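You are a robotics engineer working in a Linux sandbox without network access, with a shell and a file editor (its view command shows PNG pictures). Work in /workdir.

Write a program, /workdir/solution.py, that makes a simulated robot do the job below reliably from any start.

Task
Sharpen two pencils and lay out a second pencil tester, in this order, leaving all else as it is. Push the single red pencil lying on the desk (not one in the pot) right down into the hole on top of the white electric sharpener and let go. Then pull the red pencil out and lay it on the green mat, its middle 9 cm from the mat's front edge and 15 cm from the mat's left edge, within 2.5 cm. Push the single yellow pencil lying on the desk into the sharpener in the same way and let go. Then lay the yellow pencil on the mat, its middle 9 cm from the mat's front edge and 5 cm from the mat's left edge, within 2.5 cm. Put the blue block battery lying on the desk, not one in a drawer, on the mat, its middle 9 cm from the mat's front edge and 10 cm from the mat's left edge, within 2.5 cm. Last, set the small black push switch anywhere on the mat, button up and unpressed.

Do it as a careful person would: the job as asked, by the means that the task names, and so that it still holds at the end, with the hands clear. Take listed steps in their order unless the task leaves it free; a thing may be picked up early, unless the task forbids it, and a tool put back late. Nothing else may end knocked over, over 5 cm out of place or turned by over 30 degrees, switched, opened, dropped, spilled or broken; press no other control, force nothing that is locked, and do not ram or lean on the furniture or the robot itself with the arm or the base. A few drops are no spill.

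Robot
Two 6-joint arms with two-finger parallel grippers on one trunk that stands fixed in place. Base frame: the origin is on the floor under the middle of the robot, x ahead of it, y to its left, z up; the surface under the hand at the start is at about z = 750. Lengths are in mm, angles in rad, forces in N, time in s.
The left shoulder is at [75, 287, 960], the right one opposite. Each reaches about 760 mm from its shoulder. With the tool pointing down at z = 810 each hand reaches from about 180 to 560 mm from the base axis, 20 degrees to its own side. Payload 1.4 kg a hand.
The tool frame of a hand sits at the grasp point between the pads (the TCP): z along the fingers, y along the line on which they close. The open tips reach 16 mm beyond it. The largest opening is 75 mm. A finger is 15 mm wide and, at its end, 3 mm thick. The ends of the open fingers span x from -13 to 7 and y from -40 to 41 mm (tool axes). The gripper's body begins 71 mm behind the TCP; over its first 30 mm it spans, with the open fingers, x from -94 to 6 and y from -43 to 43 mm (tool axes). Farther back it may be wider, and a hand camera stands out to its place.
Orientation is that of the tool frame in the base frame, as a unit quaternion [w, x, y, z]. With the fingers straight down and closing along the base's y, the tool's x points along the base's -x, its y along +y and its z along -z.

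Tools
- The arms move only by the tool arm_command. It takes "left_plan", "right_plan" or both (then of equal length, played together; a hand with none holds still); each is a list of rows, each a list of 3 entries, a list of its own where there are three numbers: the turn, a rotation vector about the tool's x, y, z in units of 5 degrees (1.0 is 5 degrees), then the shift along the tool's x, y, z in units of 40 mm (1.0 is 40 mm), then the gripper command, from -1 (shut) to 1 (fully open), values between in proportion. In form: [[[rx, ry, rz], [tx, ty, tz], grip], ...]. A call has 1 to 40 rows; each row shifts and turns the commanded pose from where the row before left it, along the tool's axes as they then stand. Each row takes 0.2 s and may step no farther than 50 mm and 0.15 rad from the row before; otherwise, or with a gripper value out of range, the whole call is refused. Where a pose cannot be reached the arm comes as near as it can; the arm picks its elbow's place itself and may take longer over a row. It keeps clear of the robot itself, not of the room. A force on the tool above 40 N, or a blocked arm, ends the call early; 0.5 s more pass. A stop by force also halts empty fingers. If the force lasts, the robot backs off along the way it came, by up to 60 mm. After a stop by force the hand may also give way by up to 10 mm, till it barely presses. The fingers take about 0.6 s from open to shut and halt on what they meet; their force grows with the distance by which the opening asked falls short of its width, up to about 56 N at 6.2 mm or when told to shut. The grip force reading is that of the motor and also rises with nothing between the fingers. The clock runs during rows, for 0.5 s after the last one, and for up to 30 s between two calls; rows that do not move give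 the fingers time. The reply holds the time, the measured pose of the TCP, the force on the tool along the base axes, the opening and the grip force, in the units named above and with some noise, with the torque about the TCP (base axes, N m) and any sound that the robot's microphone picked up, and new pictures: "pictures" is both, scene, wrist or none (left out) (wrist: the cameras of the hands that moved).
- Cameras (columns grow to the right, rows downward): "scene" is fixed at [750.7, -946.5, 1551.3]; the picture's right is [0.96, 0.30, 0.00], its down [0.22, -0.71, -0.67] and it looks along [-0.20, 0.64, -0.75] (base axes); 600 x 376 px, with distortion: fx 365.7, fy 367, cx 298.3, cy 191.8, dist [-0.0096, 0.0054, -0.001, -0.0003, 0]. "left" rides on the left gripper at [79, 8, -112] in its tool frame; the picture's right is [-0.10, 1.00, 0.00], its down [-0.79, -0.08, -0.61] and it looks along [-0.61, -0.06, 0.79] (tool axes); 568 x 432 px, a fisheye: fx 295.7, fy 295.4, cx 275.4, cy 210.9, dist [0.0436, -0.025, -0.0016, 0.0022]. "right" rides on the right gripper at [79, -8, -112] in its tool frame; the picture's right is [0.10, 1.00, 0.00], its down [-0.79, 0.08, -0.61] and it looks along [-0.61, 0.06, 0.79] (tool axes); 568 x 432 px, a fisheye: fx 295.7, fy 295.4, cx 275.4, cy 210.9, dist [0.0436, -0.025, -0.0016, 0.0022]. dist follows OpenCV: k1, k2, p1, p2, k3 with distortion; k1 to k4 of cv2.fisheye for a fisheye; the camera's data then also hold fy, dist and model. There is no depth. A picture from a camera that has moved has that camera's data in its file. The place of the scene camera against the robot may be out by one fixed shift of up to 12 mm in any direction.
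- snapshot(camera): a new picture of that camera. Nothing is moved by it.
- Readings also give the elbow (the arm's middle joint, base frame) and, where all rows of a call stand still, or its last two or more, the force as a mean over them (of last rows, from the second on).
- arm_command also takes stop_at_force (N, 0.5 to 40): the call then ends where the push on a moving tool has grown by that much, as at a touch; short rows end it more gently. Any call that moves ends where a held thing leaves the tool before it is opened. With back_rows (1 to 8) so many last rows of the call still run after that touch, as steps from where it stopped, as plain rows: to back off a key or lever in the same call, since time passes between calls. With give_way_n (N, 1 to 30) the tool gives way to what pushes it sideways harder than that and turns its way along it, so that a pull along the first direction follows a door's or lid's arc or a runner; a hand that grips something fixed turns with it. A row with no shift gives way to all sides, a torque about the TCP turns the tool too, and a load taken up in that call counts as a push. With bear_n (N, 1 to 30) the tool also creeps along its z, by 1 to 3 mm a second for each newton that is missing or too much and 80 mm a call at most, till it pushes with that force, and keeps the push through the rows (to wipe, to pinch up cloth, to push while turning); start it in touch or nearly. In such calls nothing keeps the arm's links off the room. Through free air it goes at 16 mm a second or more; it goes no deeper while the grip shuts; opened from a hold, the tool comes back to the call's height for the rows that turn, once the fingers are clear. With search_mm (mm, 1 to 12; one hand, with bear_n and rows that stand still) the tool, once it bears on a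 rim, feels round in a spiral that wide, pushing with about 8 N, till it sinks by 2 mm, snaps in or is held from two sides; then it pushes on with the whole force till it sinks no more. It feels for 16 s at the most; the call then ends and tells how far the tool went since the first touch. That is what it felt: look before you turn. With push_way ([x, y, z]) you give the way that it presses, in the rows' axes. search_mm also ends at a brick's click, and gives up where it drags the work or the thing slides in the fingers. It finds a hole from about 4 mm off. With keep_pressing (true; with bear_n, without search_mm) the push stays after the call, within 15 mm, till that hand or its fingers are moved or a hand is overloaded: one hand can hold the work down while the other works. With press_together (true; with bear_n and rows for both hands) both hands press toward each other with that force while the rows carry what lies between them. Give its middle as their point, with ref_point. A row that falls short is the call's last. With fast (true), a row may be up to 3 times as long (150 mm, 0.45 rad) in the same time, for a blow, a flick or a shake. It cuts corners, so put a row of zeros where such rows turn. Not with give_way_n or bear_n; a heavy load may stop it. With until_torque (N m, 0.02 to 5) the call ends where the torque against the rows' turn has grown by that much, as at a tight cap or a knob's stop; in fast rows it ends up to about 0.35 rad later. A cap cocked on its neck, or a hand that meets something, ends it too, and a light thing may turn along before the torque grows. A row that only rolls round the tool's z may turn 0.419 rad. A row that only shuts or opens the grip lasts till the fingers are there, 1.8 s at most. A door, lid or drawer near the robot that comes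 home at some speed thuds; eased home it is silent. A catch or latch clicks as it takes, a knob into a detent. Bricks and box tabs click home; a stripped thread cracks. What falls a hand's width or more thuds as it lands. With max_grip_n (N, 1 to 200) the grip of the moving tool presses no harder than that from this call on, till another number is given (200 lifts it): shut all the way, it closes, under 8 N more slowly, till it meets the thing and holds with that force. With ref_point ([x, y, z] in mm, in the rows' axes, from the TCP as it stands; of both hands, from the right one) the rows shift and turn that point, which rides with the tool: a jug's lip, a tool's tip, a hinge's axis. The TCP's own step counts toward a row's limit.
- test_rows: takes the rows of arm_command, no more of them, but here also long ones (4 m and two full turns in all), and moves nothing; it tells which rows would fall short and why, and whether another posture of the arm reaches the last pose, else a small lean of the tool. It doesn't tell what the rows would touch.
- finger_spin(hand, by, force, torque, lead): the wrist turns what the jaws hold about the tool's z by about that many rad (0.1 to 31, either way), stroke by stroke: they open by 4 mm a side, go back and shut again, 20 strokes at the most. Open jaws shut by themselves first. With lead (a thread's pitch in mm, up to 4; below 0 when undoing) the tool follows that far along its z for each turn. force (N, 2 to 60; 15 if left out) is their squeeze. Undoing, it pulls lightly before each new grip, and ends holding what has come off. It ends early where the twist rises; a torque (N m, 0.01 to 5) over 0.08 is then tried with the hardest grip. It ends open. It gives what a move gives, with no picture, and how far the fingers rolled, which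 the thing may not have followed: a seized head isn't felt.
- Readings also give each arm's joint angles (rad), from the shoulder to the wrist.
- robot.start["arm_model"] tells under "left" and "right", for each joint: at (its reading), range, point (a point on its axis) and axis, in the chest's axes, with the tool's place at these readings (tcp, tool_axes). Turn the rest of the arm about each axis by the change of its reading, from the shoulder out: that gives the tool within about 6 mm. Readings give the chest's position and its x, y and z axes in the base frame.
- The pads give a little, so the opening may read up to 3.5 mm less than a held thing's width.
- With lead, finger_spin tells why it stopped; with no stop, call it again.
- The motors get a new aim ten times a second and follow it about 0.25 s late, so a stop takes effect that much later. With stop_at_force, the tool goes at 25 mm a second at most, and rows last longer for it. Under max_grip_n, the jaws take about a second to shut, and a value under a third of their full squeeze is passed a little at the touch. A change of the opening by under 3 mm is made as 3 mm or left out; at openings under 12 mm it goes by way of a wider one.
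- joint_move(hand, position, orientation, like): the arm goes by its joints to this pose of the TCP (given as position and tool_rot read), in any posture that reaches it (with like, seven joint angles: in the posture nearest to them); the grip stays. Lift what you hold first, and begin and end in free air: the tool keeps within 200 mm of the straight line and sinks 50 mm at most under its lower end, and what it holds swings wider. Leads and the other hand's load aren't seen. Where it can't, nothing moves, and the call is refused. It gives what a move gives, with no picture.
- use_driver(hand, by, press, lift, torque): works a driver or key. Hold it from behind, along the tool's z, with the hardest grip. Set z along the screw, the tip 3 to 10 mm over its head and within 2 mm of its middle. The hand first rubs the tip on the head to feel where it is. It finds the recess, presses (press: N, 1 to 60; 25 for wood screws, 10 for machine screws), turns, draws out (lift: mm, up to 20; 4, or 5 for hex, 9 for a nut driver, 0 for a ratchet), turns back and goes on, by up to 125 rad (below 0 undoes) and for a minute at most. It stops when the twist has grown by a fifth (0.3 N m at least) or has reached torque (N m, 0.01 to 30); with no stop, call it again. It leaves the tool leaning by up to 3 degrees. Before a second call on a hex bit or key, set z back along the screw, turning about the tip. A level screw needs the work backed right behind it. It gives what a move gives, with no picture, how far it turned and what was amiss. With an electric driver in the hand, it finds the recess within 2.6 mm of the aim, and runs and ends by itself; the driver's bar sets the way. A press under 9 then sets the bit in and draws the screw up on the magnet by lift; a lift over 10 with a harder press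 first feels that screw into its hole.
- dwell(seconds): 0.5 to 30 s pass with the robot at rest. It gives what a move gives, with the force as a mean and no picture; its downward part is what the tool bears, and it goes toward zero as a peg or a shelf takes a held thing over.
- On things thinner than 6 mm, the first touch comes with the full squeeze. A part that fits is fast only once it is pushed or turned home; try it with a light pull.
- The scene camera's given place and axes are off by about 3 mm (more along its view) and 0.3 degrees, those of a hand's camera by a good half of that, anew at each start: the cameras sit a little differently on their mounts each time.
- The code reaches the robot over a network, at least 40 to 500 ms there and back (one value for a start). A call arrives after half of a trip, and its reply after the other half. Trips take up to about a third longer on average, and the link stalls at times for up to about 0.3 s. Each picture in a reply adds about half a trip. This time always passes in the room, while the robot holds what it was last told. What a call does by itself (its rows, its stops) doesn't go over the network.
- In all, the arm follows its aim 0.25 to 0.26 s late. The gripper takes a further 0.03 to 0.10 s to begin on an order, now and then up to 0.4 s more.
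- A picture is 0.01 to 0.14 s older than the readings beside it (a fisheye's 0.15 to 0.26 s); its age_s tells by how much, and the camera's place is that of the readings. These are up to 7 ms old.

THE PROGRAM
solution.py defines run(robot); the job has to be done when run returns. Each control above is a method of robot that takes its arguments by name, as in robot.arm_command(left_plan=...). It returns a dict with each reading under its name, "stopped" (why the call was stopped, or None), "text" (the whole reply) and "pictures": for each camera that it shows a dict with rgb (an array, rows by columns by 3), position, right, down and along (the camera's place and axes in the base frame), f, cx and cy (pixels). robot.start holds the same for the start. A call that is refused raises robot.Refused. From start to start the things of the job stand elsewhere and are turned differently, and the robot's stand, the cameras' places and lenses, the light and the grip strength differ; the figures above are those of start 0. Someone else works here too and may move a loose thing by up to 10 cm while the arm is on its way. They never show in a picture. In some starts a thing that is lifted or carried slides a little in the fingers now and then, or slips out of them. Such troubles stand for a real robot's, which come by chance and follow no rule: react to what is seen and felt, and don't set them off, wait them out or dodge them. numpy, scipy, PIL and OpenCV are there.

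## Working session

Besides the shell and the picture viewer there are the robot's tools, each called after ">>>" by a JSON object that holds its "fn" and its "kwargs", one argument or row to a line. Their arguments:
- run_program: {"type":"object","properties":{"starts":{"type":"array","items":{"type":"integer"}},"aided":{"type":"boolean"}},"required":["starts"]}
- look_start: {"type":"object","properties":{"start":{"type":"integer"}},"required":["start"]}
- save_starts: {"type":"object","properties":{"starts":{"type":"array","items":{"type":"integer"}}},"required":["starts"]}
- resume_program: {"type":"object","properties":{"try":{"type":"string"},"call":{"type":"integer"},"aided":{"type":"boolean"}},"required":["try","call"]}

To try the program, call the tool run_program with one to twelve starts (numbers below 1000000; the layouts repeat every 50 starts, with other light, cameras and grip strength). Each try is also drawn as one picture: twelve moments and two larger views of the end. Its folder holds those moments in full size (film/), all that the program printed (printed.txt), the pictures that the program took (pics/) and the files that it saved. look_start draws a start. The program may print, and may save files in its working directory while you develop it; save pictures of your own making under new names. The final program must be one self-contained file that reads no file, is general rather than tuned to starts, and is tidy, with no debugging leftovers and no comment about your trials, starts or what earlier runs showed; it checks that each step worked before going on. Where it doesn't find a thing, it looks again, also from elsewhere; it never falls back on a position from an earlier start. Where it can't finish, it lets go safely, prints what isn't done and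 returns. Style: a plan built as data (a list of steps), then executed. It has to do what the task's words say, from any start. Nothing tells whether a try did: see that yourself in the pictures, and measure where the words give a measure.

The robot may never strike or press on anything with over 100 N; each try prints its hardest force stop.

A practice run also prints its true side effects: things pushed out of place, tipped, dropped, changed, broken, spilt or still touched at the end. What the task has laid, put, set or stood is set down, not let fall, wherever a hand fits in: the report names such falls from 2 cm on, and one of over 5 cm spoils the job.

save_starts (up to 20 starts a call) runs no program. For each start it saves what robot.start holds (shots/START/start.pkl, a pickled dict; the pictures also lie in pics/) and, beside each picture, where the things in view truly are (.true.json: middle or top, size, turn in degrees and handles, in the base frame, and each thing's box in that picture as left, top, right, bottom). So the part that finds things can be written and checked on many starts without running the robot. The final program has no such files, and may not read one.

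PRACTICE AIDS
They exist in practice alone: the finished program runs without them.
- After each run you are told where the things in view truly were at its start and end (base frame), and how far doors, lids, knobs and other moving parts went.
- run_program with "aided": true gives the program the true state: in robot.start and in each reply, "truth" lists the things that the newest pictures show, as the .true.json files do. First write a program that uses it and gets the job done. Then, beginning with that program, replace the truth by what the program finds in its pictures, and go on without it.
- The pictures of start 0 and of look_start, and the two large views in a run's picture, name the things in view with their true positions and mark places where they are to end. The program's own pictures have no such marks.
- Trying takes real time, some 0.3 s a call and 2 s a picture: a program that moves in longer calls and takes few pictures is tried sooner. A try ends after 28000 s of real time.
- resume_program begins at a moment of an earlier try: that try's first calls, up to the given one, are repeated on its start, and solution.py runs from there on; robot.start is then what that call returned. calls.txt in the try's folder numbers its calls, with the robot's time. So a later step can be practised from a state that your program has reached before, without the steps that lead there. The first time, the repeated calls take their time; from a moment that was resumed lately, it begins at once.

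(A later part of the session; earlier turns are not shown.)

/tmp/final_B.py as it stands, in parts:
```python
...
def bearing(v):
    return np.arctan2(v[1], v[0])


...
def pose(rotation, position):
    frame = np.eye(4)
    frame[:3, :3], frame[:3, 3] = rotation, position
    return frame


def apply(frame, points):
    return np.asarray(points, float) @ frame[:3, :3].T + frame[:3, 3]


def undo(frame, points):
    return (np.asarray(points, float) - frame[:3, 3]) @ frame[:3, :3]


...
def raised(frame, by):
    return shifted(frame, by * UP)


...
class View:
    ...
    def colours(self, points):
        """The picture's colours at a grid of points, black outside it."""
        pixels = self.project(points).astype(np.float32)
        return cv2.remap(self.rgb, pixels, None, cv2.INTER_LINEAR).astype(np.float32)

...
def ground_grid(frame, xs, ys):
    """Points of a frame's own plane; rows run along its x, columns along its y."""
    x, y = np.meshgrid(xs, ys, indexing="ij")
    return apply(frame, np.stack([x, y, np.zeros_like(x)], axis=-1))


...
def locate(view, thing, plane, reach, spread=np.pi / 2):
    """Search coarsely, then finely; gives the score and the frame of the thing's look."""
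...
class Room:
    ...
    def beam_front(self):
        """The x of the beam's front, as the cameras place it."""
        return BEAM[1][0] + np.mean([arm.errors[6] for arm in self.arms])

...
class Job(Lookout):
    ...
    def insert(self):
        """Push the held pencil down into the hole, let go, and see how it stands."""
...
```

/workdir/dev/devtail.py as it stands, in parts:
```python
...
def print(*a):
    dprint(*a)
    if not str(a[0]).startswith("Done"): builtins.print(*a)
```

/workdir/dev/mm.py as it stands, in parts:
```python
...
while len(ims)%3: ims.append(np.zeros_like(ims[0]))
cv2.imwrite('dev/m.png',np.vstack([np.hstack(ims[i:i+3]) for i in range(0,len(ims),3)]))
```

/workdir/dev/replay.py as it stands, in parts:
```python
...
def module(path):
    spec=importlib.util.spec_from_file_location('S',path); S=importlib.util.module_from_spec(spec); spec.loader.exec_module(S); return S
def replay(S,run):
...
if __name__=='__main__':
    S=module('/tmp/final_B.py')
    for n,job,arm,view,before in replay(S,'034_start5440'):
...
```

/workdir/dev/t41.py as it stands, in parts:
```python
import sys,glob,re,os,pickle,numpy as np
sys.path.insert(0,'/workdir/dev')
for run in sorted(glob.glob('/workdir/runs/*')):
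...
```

View /workdir/runs/043_start5440/film.png

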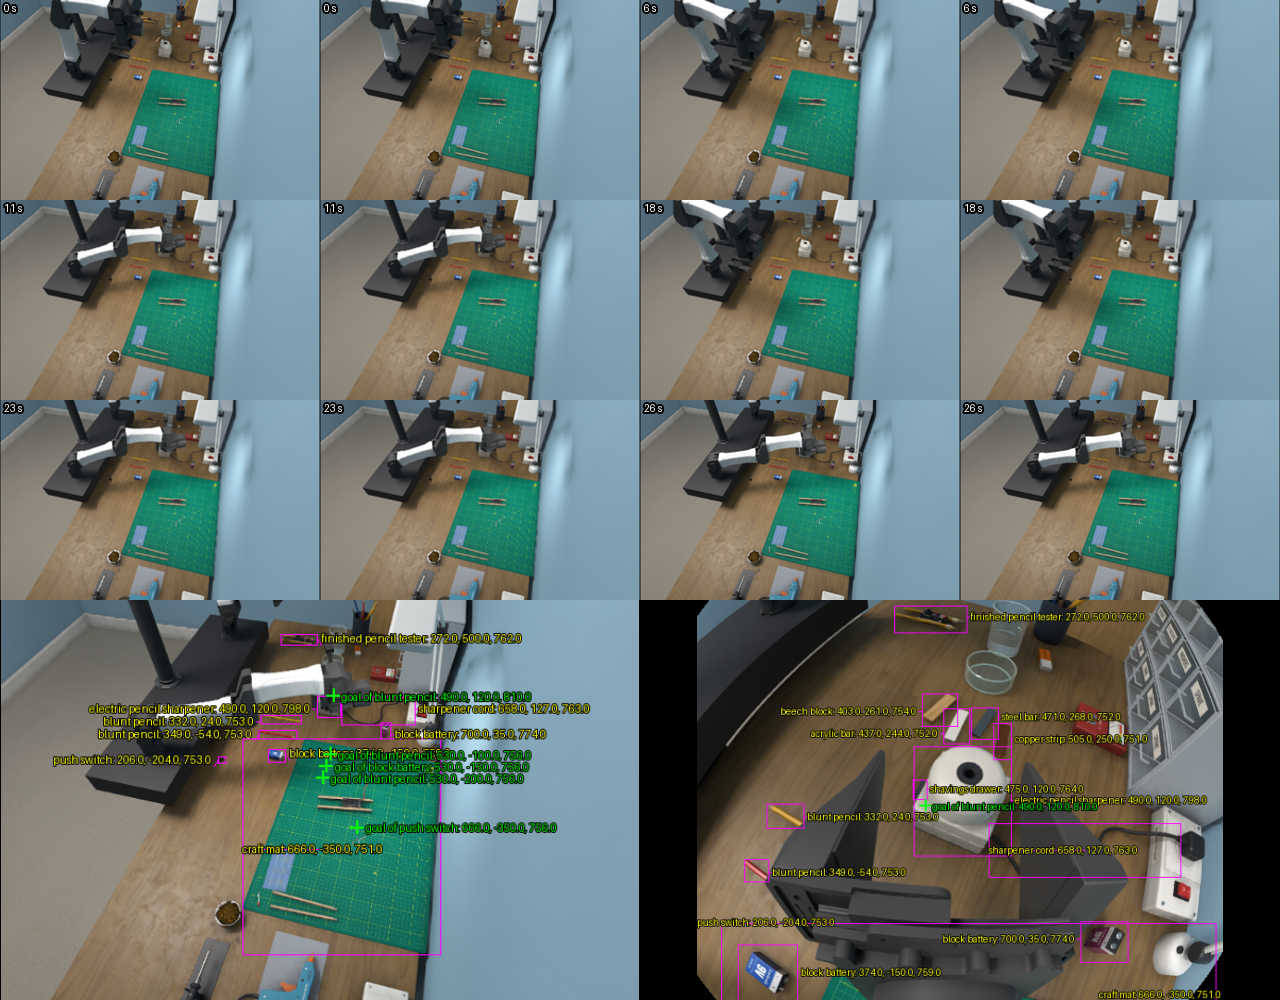

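```bash
cd /workdir && sed -n '/Done: look over/,/Done: push the red/p' runs/035_start5709/dev.txt | grep -v "press\|sight\|notice" | sed "s/where \[.*'\] /where /" | cut -c1-150 | head -90
```

```text
Done: look over the desk
    grip red pencil left cost 6.94 z [ 0.14  0.   -0.99] x 1.0 along -11.0 [  37.   16.  145.   17.   97. -100.]
      slack 0.32 0.36 
      look 9 left 60 no fit
      look 10 left 62 no fit
      shut 6.5 60.3
      slack 0.23 0.53 upright
      look 11 left 78 no fit
Trouble: the right hand gets no view of the sharpener
      where [[-39.0, 5.0, 145.0, -52.0, 90.0, -2.0], [-10.0, -7.0, 104.0, 83.0, 90.0, -10.0]]
      slack 0.25 0.54 upright
      look 12 left 80 no fit
Trouble: the right hand gets no view of the sharpener
      where [[-34.0, 5.0, 144.0, -52.0, 105.0, 0.0], [-10.0, -7.0, 104.0, 83.0, 90.0, -10.0]]
      slack 0.23 0.53 upright
      look 13 left 82 no fit
Trouble: the right hand gets no view of the sharpener
      where [[-39.0, 5.0, 145.0, -52.0, 90.0, -2.0], [-10.0, -7.0, 104.0, 83.0, 90.0, -10.0]]
      slack 0.25 0.54 upright
      look 14 left 85 no fit
Trouble: the right hand gets no view of the sharpener
      where [[-34.0, 5.0, 144.0, -51.0, 105.0, 0.0], [-10.0, -7.0, 104.0, 83.0, 90.0, -10.0]]
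      slack 0.23 0.53 upright
      look 15 left 87 no fit
Trouble: the right hand gets no view of the sharpener
      where [[-40.0, 5.0, 145.0, -52.0, 89.0, -2.0], [-10.0, -7.0, 104.0, 83.0, 90.0, -10.0]]
      slack 0.25 0.54 upright
      look 16 left 89 no fit
Trouble: the right hand gets no view of the sharpener
      where [[-34.0, 6.0, 144.0, -52.0, 105.0, 0.0], [-10.0, -7.0, 104.0, 83.0, 90.0, -10.0]]
      slack 0.73 0.55 
      look 17 left 96 [ 0.5 -1.4 -0. ] [-0.4  0.2  0. ] [0.2 0.1 0.1]
      look 18 left 109 [ 0.1 -0.4 -0.3] [-0.2  0.2 -0. ] [0.2 0.2 0.1]
Trouble: the red pencil has to be taken anew
      where [[2.0, 36.0, 90.0, 56.0, 97.0, -75.0], [-10.0, -7.0, 104.0, 83.0, 90.0, -10.0]]
    grip red pencil left cost 6.03 z [ 0.14  0.   -0.99] x 1.0 along -43.0 [  5.  45.  94.  44.  97. -72.]
      slack 0.77 0.53 
      look 19 left 117 [ 0.3 -0.1  0.5] [-0.2 -0.2  0. ] [0.2 0.1 0.1]
      look 20 left 119 [ 0.6 -2.8  0.2] [-0.2  0.3 -0.3] [0.1 0.1 0.1]
      shut 6.7 60.0
      slack 0.4 0.59 upright
      look 21 left 139 no fit
      look 22 right 148 no fit
      ring 0.12 [226.5 145.4  94. ]
Trouble: the sharpener's hole is not where it was
      where [[-40.0, -1.0, 141.0, -42.0, 89.0, -2.0], [67.0, 63.0, 45.0, 4.0, 85.0, -96.0]]
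      look 23 right 170 [-1.8  2.7 -1.5] [-0.1  0.2  0.2] [0.4 0.8 0.4]
      look 24 right 175 [-0.1 -0.6  0.7] [-0.   0.   0.2] [0.8 2.1 1.7]
      slack 0.2 0.2 upright
      look 25 left 187 no fit
Trouble: the right hand gets no view of the sharpener
      where [[-9.0, -25.0, 149.0, 6.0, 166.0, 37.0], [-10.0, -7.0, 104.0, 83.0, 90.0, -10.0]]
      slack 0.2 0.2 upright
      look 26 left 189 no fit
Trouble: the right hand gets no view of the sharpener
      where [[-10.0, -24.0, 149.0, 4.0, 167.0, 37.0], [-10.0, -7.0, 104.0, 83.0, 90.0, -10.0]]
      slack 0.2 0.2 upright
      look 27 left 191 no fit
Trouble: the right hand gets no view of the sharpener
      where [[-9.0, -24.0, 148.0, 6.0, 167.0, 38.0], [-10.0, -7.0, 105.0, 83.0, 90.0, -10.0]]
      slack 0.76 0.52 
      look 28 left 199 [ 0.1  0.4 -0. ] [-0.   0.1  0.1] [0.2 0.2 0.1]
      look 29 left 211 [-0.1  0.3 -0.7] [-0.2  0.  -0. ] [0.2 0.2 0.1]
Trouble: the red pencil has to be taken anew
      where [[6.0, 38.0, 86.0, 59.0, 97.0, -70.0], [-10.0, -7.0, 105.0, 83.0, 90.0, -10.0]]
    grip red pencil left cost 3.12 z [ 0.28  0.   -0.96] x -1.0 along -11.0 [ -8.  40. 100.  42. 105.  96.]
      slack 0.38 0.33 
      look 30 left 223 [-0.6 -0.5  0.9] [-0.4  0.1 -0.1] [0.1 0.2 0.1]
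      look 31 left 226 [-0.  -0.1  0.8] [-0.1 -0.  -0.1] [0.1 0.1 0.1]
      shut 6.5 59.9
      slack 0.26 0.26 upright
      look 32 left 241 [ 0.3  0.8 -2.6] [-0.3  0.2 -0.4] [0.6 0.4 0.7]
      look 33 right 250 [-1.1  1.4 -0.3] [ 0.1 -0.3 -0.1] [0.5 0.9 1. ]
      ring 0.85 [ 50.1 170.2  94. ]
      ring 0.84 [ 50.1 170.2  94. ]
      in hand [3.1 0.7 1.3] [0.1 1.  0. ]
      look 34 right 253 [-0.3  0.7 -0. ] [ 0.  -0.1  0. ] [0.5 0.9 1. ]
      ring 0.85 [ 49.4 170.2  94. ]
      near [-0.9  0.2  7.3] [-0.3  0.2  7.8]
      in 4 [-0.6  0.8 -4.5] [1.7, -0.5, 3.5]
      in 13 [ -0.2  -2.5 -15.4] [-0.2, -0.8, 1.9]
      look 35 left 270 [-0.2 -0.8 -1.1] [ 0.1 -0.3 -0.3] [0.6 0.6 0.8]
      look 36 right 270 [-0.6  0.9  0.1] [ 0.1 -0.1 -0. ] [0.5 0.9 1. ]
      ring 0.88 [ 49.8 170.6  94. ]
      standing (array([  3.1,  -0.1, -37.7]), array([ 0.05, -0.02, -1.  ]), array([31.2, -0.8, -1.1]))
Done: push the red pencil into the sharpener
```

```bash
cd /workdir && cat > dev/t42.py <<'EOF'
import sys; sys.path.insert(0,'/workdir/dev')
from replay import *
import cv2
S=module('/tmp/final_B.py'); ims=[]
for n,job,arm,view,before in replay(S,'034_start5016'):
    if n in (214,216,218,221,223,225,228,230,233):
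        plane=S.pose(job.room.mat[:3,:3],S.apply(job.room.mat,[-280,-130,0]))
        sc,f=S.locate(view,S.SWITCH,plane,45)
        print(n,arm.side,round(sc,2),S.undo(job.room.mat,f[:3,3]).round(1),round(np.degrees(S.bearing(f[:3,0]))),'eye',S.undo(job.room.mat,view.pose[:3,3]).round(), 'beam front',round(job.room.beam_front()-job.room.mat[0,3]))
        g=S.ground_grid(S.raised(job.room.mat,-3),np.arange(-200,-360,-0.5),np.arange(-20,-260,-0.5))
        im=np.uint8(255*(view.colours(g)/255)**0.55)[:,:,::-1].copy()
        for x in range(-340,-200,20): cv2.putText(im,str(x),(0,2*(-200-x)+4),0,0.4,(0,255,255),1)
        cv2.putText(im,str(n),(400,20),0,0.6,(0,255,255),2); ims.append(im)
    if n>233: break
cv2.imwrite('dev/m.png',np.vstack([np.hstack(ims[i:i+3]) for i in (0,3,6)]))
EOF
python3 dev/t42.py
```

```text
214 right 0.41 [-289.7  -89.     0. ] -72 eye [-225. -233.  217.] beam front -270
216 right 0.88 [-290.5  -87.5    0. ] -80 eye [-165. -188.  217.] beam front -270
218 right 0.68 [-289.3  -88.9    0. ] -81 eye [-114. -251.  149.] beam front -270
221 right 0.67 [-286.1  -87.5    0. ] -81 eye [-135. -176.  215.] beam front -270
223 right 0.72 [-288.5  -89.5    0. ] -80 eye [-105. -104.  215.] beam front -270
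225 right 0.77 [-289.2  -89.3    0. ] -76 eye [-113. -263.  147.] beam front -270
228 left 0.1 [-292.  -88.    0.] -89 eye [-260.  160.  215.] beam front -270
230 left 0.68 [-289.5  -87.5    0. ] -89 eye [-187.  129.  214.] beam front -270
233 left 0.54 [-288.   -88.5    0. ] -82 eye [-217.  245.  191.] beam front -270
```

View /workdir/dev/m.png

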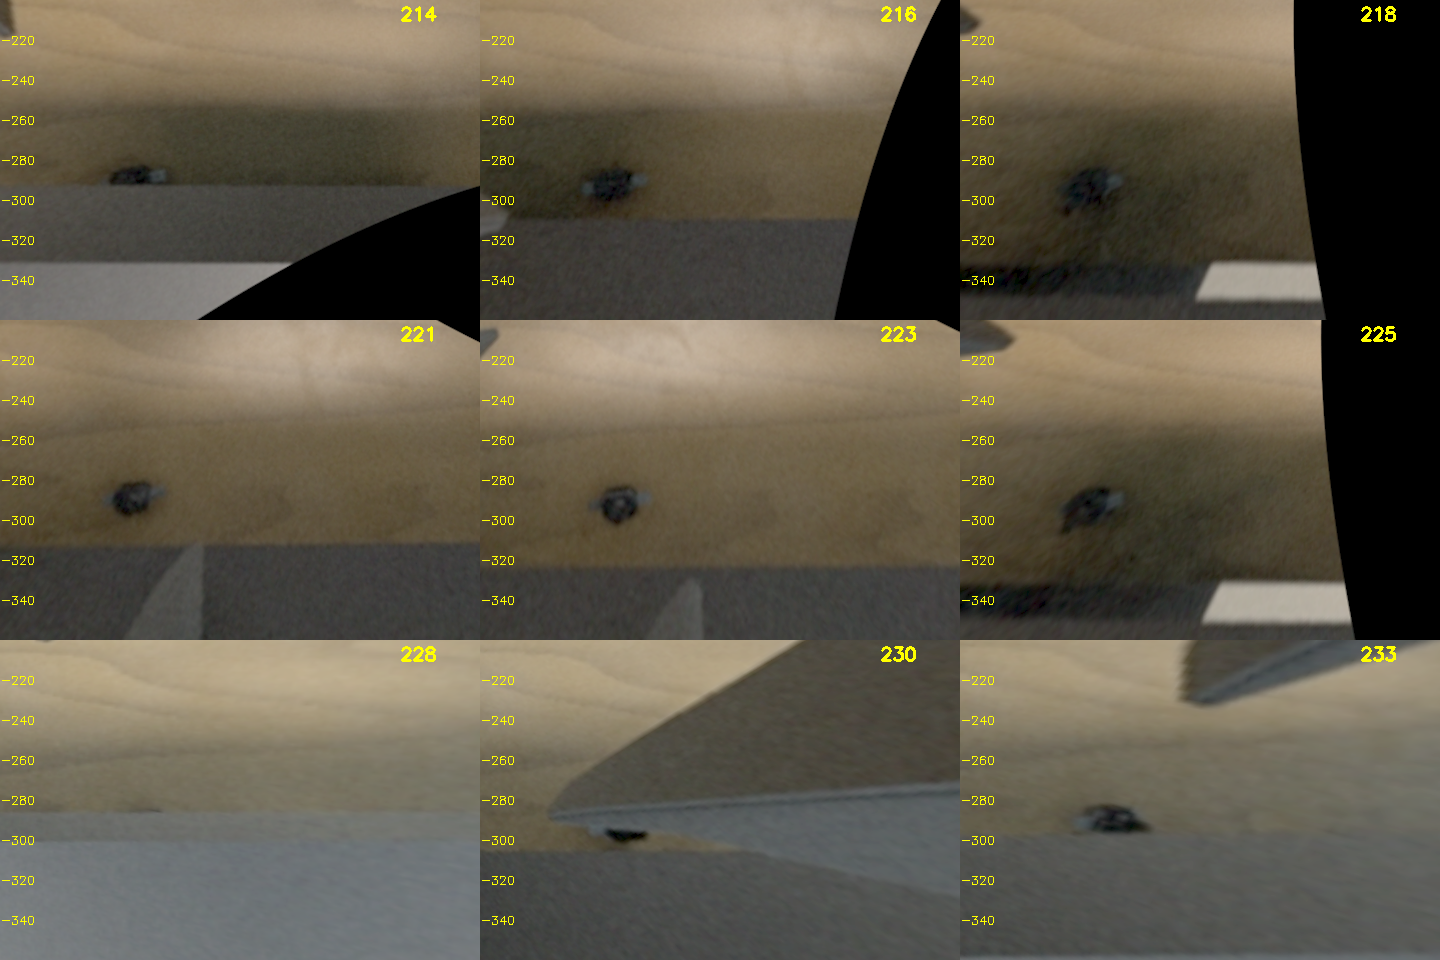

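```bash
cd /workdir; wc -l src/*.py; cat src/a_base.py src/d_arm.py
```

```text
  108 src/a_base.py
  176 src/b_view.py
   31 src/c0_mat.py
  139 src/c1_find.py
  213 src/d_arm.py
  130 src/e_room.py
  156 src/f_grip.py
  644 src/g_job.py
 1597 total
"""Sharpen the red and the yellow pencil, then lay them, the battery and the push switch on the mat.

The mat's outline and grid show where the hands' cameras truly are, which corrects the arms' readings.
Each step of PLAN checks its result in pictures and is tried again from what it finds.
Lengths are in mm, angles in rad; a frame or pose is a 4 x 4 matrix in the base frame.
"""
import itertools
from typing import NamedTuple

import cv2
import numpy as np
from scipy import ndimage
from scipy.optimize import least_squares
from scipy.spatial.transform import Rotation

DESK_Z, MAT_Z = 750.0, 753.0
MAT_DEPTH, MAT_WIDTH, MAT_GRID, MAT_BORDER = 450.0, 600.0, 50.0, 10.0
HOLE_Z, HOLE_DEPTH = 847.0, 37.0
CONE = 15.0  # the bare end of a pencil
WOOD_TINT = np.array([0.18, 0.0, -0.32])
UP = np.array([0.0, 0.0, 1.0])


class Trouble(Exception):
    """A step did not work out."""


# ---------------------------------------------------------------- geometry

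def unit(v):
    return v / (np.linalg.norm(v, axis=-1, keepdims=True) + 1e-12)


def turn(vector):
    return cv2.Rodrigues(np.asarray(vector, float))[0]


def turn_of(matrix):
    return Rotation.from_matrix(matrix).as_rotvec()


def level(angle):
    """The level unit vector with this bearing."""
    return np.array([np.cos(angle), np.sin(angle), 0.0])


def bearing(v):
    return np.arctan2(v[1], v[0])


def wrap(angle):
    return (angle + np.pi) % (2 * np.pi) - np.pi


def pose(rotation, position):
    frame = np.eye(4)
    frame[:3, :3], frame[:3, 3] = rotation, position
    return frame


def apply(frame, points):
    return np.asarray(points, float) @ frame[:3, :3].T + frame[:3, 3]


def undo(frame, points):
    return (np.asarray(points, float) - frame[:3, 3]) @ frame[:3, :3]


def shifted(frame, by):
    return pose(frame[:3, :3], frame[:3, 3] + by)


def raised(frame, by):
    return shifted(frame, by * UP)


def turned(frame, vector):
    """A frame turned about its own axes."""
    return frame @ pose(turn(vector), 0)


def pose_with(rotation, tool_point, place):
    """The tool pose of this rotation that brings a point of the tool to a place."""
    return pose(rotation, place - rotation @ tool_point)


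def frame_along(axis, toward, origin):
    """A frame with its x along an axis and its z as nearly as possible toward a direction."""
    x = unit(axis)
    z = unit(toward - (toward @ x) * x)
    return pose(np.c_[x, np.cross(z, x), z], origin)


def between(a, b, part):
    return pose(a[:3, :3] @ turn(part * turn_of(a[:3, :3].T @ b[:3, :3])),
                a[:3, 3] + part * (b[:3, 3] - a[:3, 3]))


def difference(a, b):
    """Shift and turn from pose a to pose b, in base axes."""
    return b[:3, 3] - a[:3, 3], turn_of(b[:3, :3] @ a[:3, :3].T)


def box_distance(points, low, high):
    out = np.maximum(np.subtract(low, points), np.subtract(points, high))
    return np.linalg.norm(np.maximum(out, 0), axis=-1) + np.minimum(out.max(-1), 0)


# ---------------------------------------------------------------- the arms

FINGERTIP = np.array([0.0, 0.0, 16.0])
FULL_OPENING = 75.0
DOWN = turn([0, np.pi, 0])
FRICTION_LAG = np.radians([0.22, 0.45, 0.35, 0.3, 0.3, 0.15])

# How far the real arm may differ from its readings: joint zeros, base shift and turn,
# tool shift and turn, link lengths, and the sag of the three pitch joints.
ERROR_SPREAD = np.r_[[0.06] * 6, [14.0, 14.0, 7.0], [0.015] * 3, [1.2] * 3, [0.004] * 3, [1.5] * 3, [0.01] * 3]


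class Arm:
    """One arm: its kinematics, what pictures have taught about its errors, and its moves."""

    def __init__(self, robot, side, readings):
        self.robot, self.side, self.readings = robot, side, readings
        model, real = robot.start["arm_model"][side], [0, 1, 3, 4, 5, 6]
        chest = np.array(robot.start["chest position"])
        points, q = np.array(model["point"])[real] + chest, np.array(model["at"])[real]
        self.range, self.sign = np.array(model["range"])[real], model["axis"][0][2]
        self.base = np.r_[points[0, :2], points[1, 2]]
        heading = turn(UP * self.sign * q[0])
        flat = (points - self.base) @ heading
        hand = np.array([np.sin(q[1:4].sum()), 0, np.cos(q[1:4].sum())])
        upper, fore = flat[2] - flat[1], flat[3] - flat[2]
        self.shoulder, self.bend = flat[1, 0], q[1] + q[2] - np.arctan2(fore[0], fore[2])
        self.links = np.array([np.linalg.norm(upper), np.linalg.norm(fore), (flat[4] - flat[3]) @ hand])
        wrist = self.base + heading @ (flat[3] + self.links[2] * hand)
        self.tool = np.array(model["tool_axes"]) @ (model["tcp"] + chest - wrist)

        self.home = self.inverse(pose(DOWN, [250, np.sign(self.base[1]) * 340, 1010]))
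        self.mount = np.linalg.inv(self.read_pose()) @ View(robot.start["pictures"][side]).pose
        self.errors, self.sightings = np.zeros(len(ERROR_SPREAD)), []
        self.aim, self.opening, self.load = self.joints(), self.width(), ()

    # -- readings

    def read_pose(self):
        w, x, y, z = self.readings[self.side + "_tool_rot"]
        return pose(Rotation.from_quat([x, y, z, w]).as_matrix(), self.readings[self.side + "_position"])

    def joints(self):
        q = self.inverse(self.read_pose())
        read = np.array(self.readings[self.side + "_joint angles"])[[0, 1, 3, 4, 5, 6]]
        return read if q is None or abs(q - read).max() > 0.01 else q

    def width(self):
        return self.readings[self.side + "_gripper_width"]

    # -- kinematics

    def chain(self, q, stretch=0.0):
        """Shoulder, elbow, wrist pitch and wrist centre, and the tool's pose."""
        pitch = np.array([q[1], q[1] + q[2] - self.bend, q[1] + q[2] + q[3]])
        out = level(self.sign * q[0])
        links = (self.links + stretch)[:, None] * (np.outer(np.sin(pitch), out) + np.outer(np.cos(pitch), UP))
        points = self.base + np.cumsum([self.shoulder * out, *links], axis=0)
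        rotation = (turn(UP * self.sign * q[0]) @ turn([0, pitch[2], 0])
                    @ turn([self.sign * (q[4] - np.pi / 2), 0, 0]) @ turn(UP * self.sign * q[5]))
        return points, pose(rotation, points[3] + rotation @ self.tool)

    def inverse(self, tool):
        wrist = apply(tool, -self.tool) - self.base
        heading = bearing(wrist)
        m = turn(-UP * heading) @ tool[:3, :3]
        pitch = np.arctan2(m[0, 2], m[2, 2])
        upper, fore, hand = self.links
        out = np.hypot(*wrist[:2]) - self.shoulder - hand * np.sin(pitch)
        up = wrist[2] - hand * np.cos(pitch)
        cosine = (out ** 2 + up ** 2 - upper ** 2 - fore ** 2) / (2 * upper * fore)
        if abs(cosine) > 1:
            return None
        elbow = np.arccos(cosine)
        lift = np.arctan2(out, up) - np.arctan2(fore * np.sin(elbow), upper + fore * cosine)
        return np.array([self.sign * heading, lift, elbow + self.bend, wrap(pitch - lift - elbow - self.bend),
                         np.pi / 2 - self.sign * np.arcsin(np.clip(m[1, 2], -1, 1)),
                         self.sign * np.arctan2(m[1, 0], m[1, 1])])

    def slack(self, q):
        """The angle left to the nearest joint limit or to a straight elbow."""
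        if q is None:
            return -1.0
        return min((q - self.range[:, 0]).min(), (self.range[:, 1] - q).min(), q[2] - self.bend - 0.25)

    def true_pose(self, q=None, errors=None):
        q, e = self.joints() if q is None else q, self.errors if errors is None else errors
        reach = np.sin([q[1], q[1] + q[2] - self.bend, q[1] + q[2] + q[3]])
        load = np.array([[0.5, 0.35, 0.15], [0, 0.7, 0.3], [0, 0, 1]]) @ reach
        tool = self.chain(q + e[:6] + np.r_[0, e[21:] * load, 0, 0], e[18:21])[1]
        base = pose_with(turn(e[9:12]), self.base, self.base + e[6:9])
        return base @ tool @ pose(turn(e[15:18]), e[12:15])

    def rough_joints(self, tool):
        q = self.inverse(shifted(tool, -self.errors[6:9]))
        return None if q is None else q - self.errors[:6]

    def joints_for(self, tool):
        """The joint readings at which the tool truly has this pose, or None."""
        q = self.rough_joints(tool)
        q = self.joints() if q is None else q
        for _ in range(5):
            shift, twist = difference(self.true_pose(q), tool)
            if np.linalg.norm(shift) + 300 * np.linalg.norm(twist) < 0.15:
                break
            nominal = self.chain(q)[1]
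            q = self.inverse(pose(turn(twist) @ nominal[:3, :3], nominal[:3, 3] + shift))
            if q is None:
                return None
        return q

    def learn(self, camera, doubt):
        """Fit the arm's errors to all camera poses that the mat has given."""
        now = self.joints()
        self.sightings = [old for old in self.sightings if abs(old[0] - now).max() > 0.12][-20:]
        self.sightings.append((now, camera, np.hypot(doubt, np.repeat([0.7, 0.002], 3))))

        def misfit(errors):
            gaps = [np.concatenate(difference(self.true_pose(q, errors) @ self.mount, seen)) / sigma
                    for q, seen, sigma in self.sightings]
            return np.r_[np.ravel(gaps), errors / ERROR_SPREAD]

        self.errors = least_squares(misfit, self.errors, x_scale=ERROR_SPREAD, loss="soft_l1", f_scale=2.0,
                                    max_nfev=8).x

    # -- moves

    def play(self, aims, step=30.0, rest=1):
        """Send the aim through these joint vectors."""
        poses = [self.chain(self.aim)[1]]
        for a, b in zip([self.aim, *aims], aims):
            for count in range(1, 200):
                part = [self.chain(q)[1] for q in np.linspace(a, b, count + 1)]
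                gaps = [difference(*pair) for pair in zip(part, part[1:])]
                if all(np.linalg.norm(s) <= step and np.linalg.norm(t) <= 0.12 for s, t in gaps):
                    break
            poses += part[1:]
        poses += poses[-1:] * rest
        grip = float(np.clip(2 * self.opening / FULL_OPENING - 1, -1, 1))
        rows = [[(turn_of(a[:3, :3].T @ b[:3, :3]) / np.radians(5)).tolist(),
                 (undo(a, b[:3, 3]) / 40).tolist(), grip] for a, b in zip(poses, poses[1:])]
        for first in range(0, len(rows), 40):
            reply = self.robot.arm_command(**{self.side + "_plan": rows[first:first + 40]})
            self.readings.update(reply)
            [print("      heard", l) for l in reply["text"].split("\n") if not l.startswith(("stops so", "left_", "right_", "chest", "time", "truth")) and "allow a turn" not in l]  # DEV
            if reply["stopped"] or "out of reach" in reply["text"]:
                self.retake_aim()
                raise Trouble(f"the {self.side} arm was stopped: {reply['stopped'] or 'out of reach'}")
        self.aim = np.array(aims[-1]) if aims else self.aim

    def retake_aim(self):
        """After a stop the commanded pose is unknown: set it to the pose that the arm is in."""
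        self.aim = self.joints()
        try:
            self.readings.update(self.robot.joint_move(
                hand=self.side, position=list(self.readings[self.side + "_position"]),
                orientation=list(self.readings[self.side + "_tool_rot"]),
                like=list(self.readings[self.side + "_joint angles"])))
            print("retaken", np.degrees(self.joints() - self.aim).round(2))  # DEV
        except self.robot.Refused as refusal:
            print("The aim was not set anew:", refusal)

    def set_opening(self, opening):
        self.opening = opening
        self.play([], rest=2)

    def relax(self):
        """Stop pressing on whatever the tool touches."""
        self.play([self.joints()], rest=0)

    def follow(self, path, step=30.0):
        """Move the joints along a path, leading each by what its friction holds back."""
        now = self.joints()
        lead, aims = self.aim - now, []
        for a, b in zip([now, *path], path):
            way = np.sign(b - a)
            ahead = way * np.clip(way * lead, FRICTION_LAG, 4 * FRICTION_LAG)
            lead = np.where(abs(b - a) > 0.0012, ahead, 0.8 * lead)
            aims.append(np.clip(b + lead, self.range[:, 0] + 0.01, self.range[:, 1] - 0.01))
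        self.play(aims, step)

    def glide(self, goal, step=20.0):
        """Move the tool in a straight line."""
        start = self.true_pose()
        shift, twist = difference(start, goal)
        count = int(max(np.linalg.norm(shift) / step, np.linalg.norm(twist) / 0.1)) + 1
        path = [self.joints_for(between(start, goal, (k + 1) / count)) for k in range(count)]
        if any(self.slack(q) < 0 for q in path):
            raise Trouble("a pose is out of reach")
        self.follow(path, step + 10)

    def settle(self, goal, point=FINGERTIP, within=(1.0, 1.0, 1.5), tries=6):
        """Correct the pose until a point of the tool is as near to its place as asked, axis by axis."""
        for _ in range(tries):
            now = self.true_pose()
            miss = apply(goal, point) - apply(now, point)
            if np.all(abs(miss) < within) and np.linalg.norm(difference(now, goal)[1]) < 0.02:
                return
            self.glide(goal)

    def press_down(self, goal, overshoots=(3, 6, 9)):
        """Go gently down to a pose and on until the tool sinks no more; gives its height over the pose."""
        height = np.inf
        for beyond in overshoots:
            self.glide(raised(goal, -beyond), step=5)
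            before, height = height, self.true_pose()[2, 3] - goal[2, 3]
            print("      press", beyond, difference(goal, self.true_pose())[0].round(1), self.readings[self.side + "_wrist_force"])  # DEV
            if before - height < 1.2:
                break
        self.relax()
        return height
```

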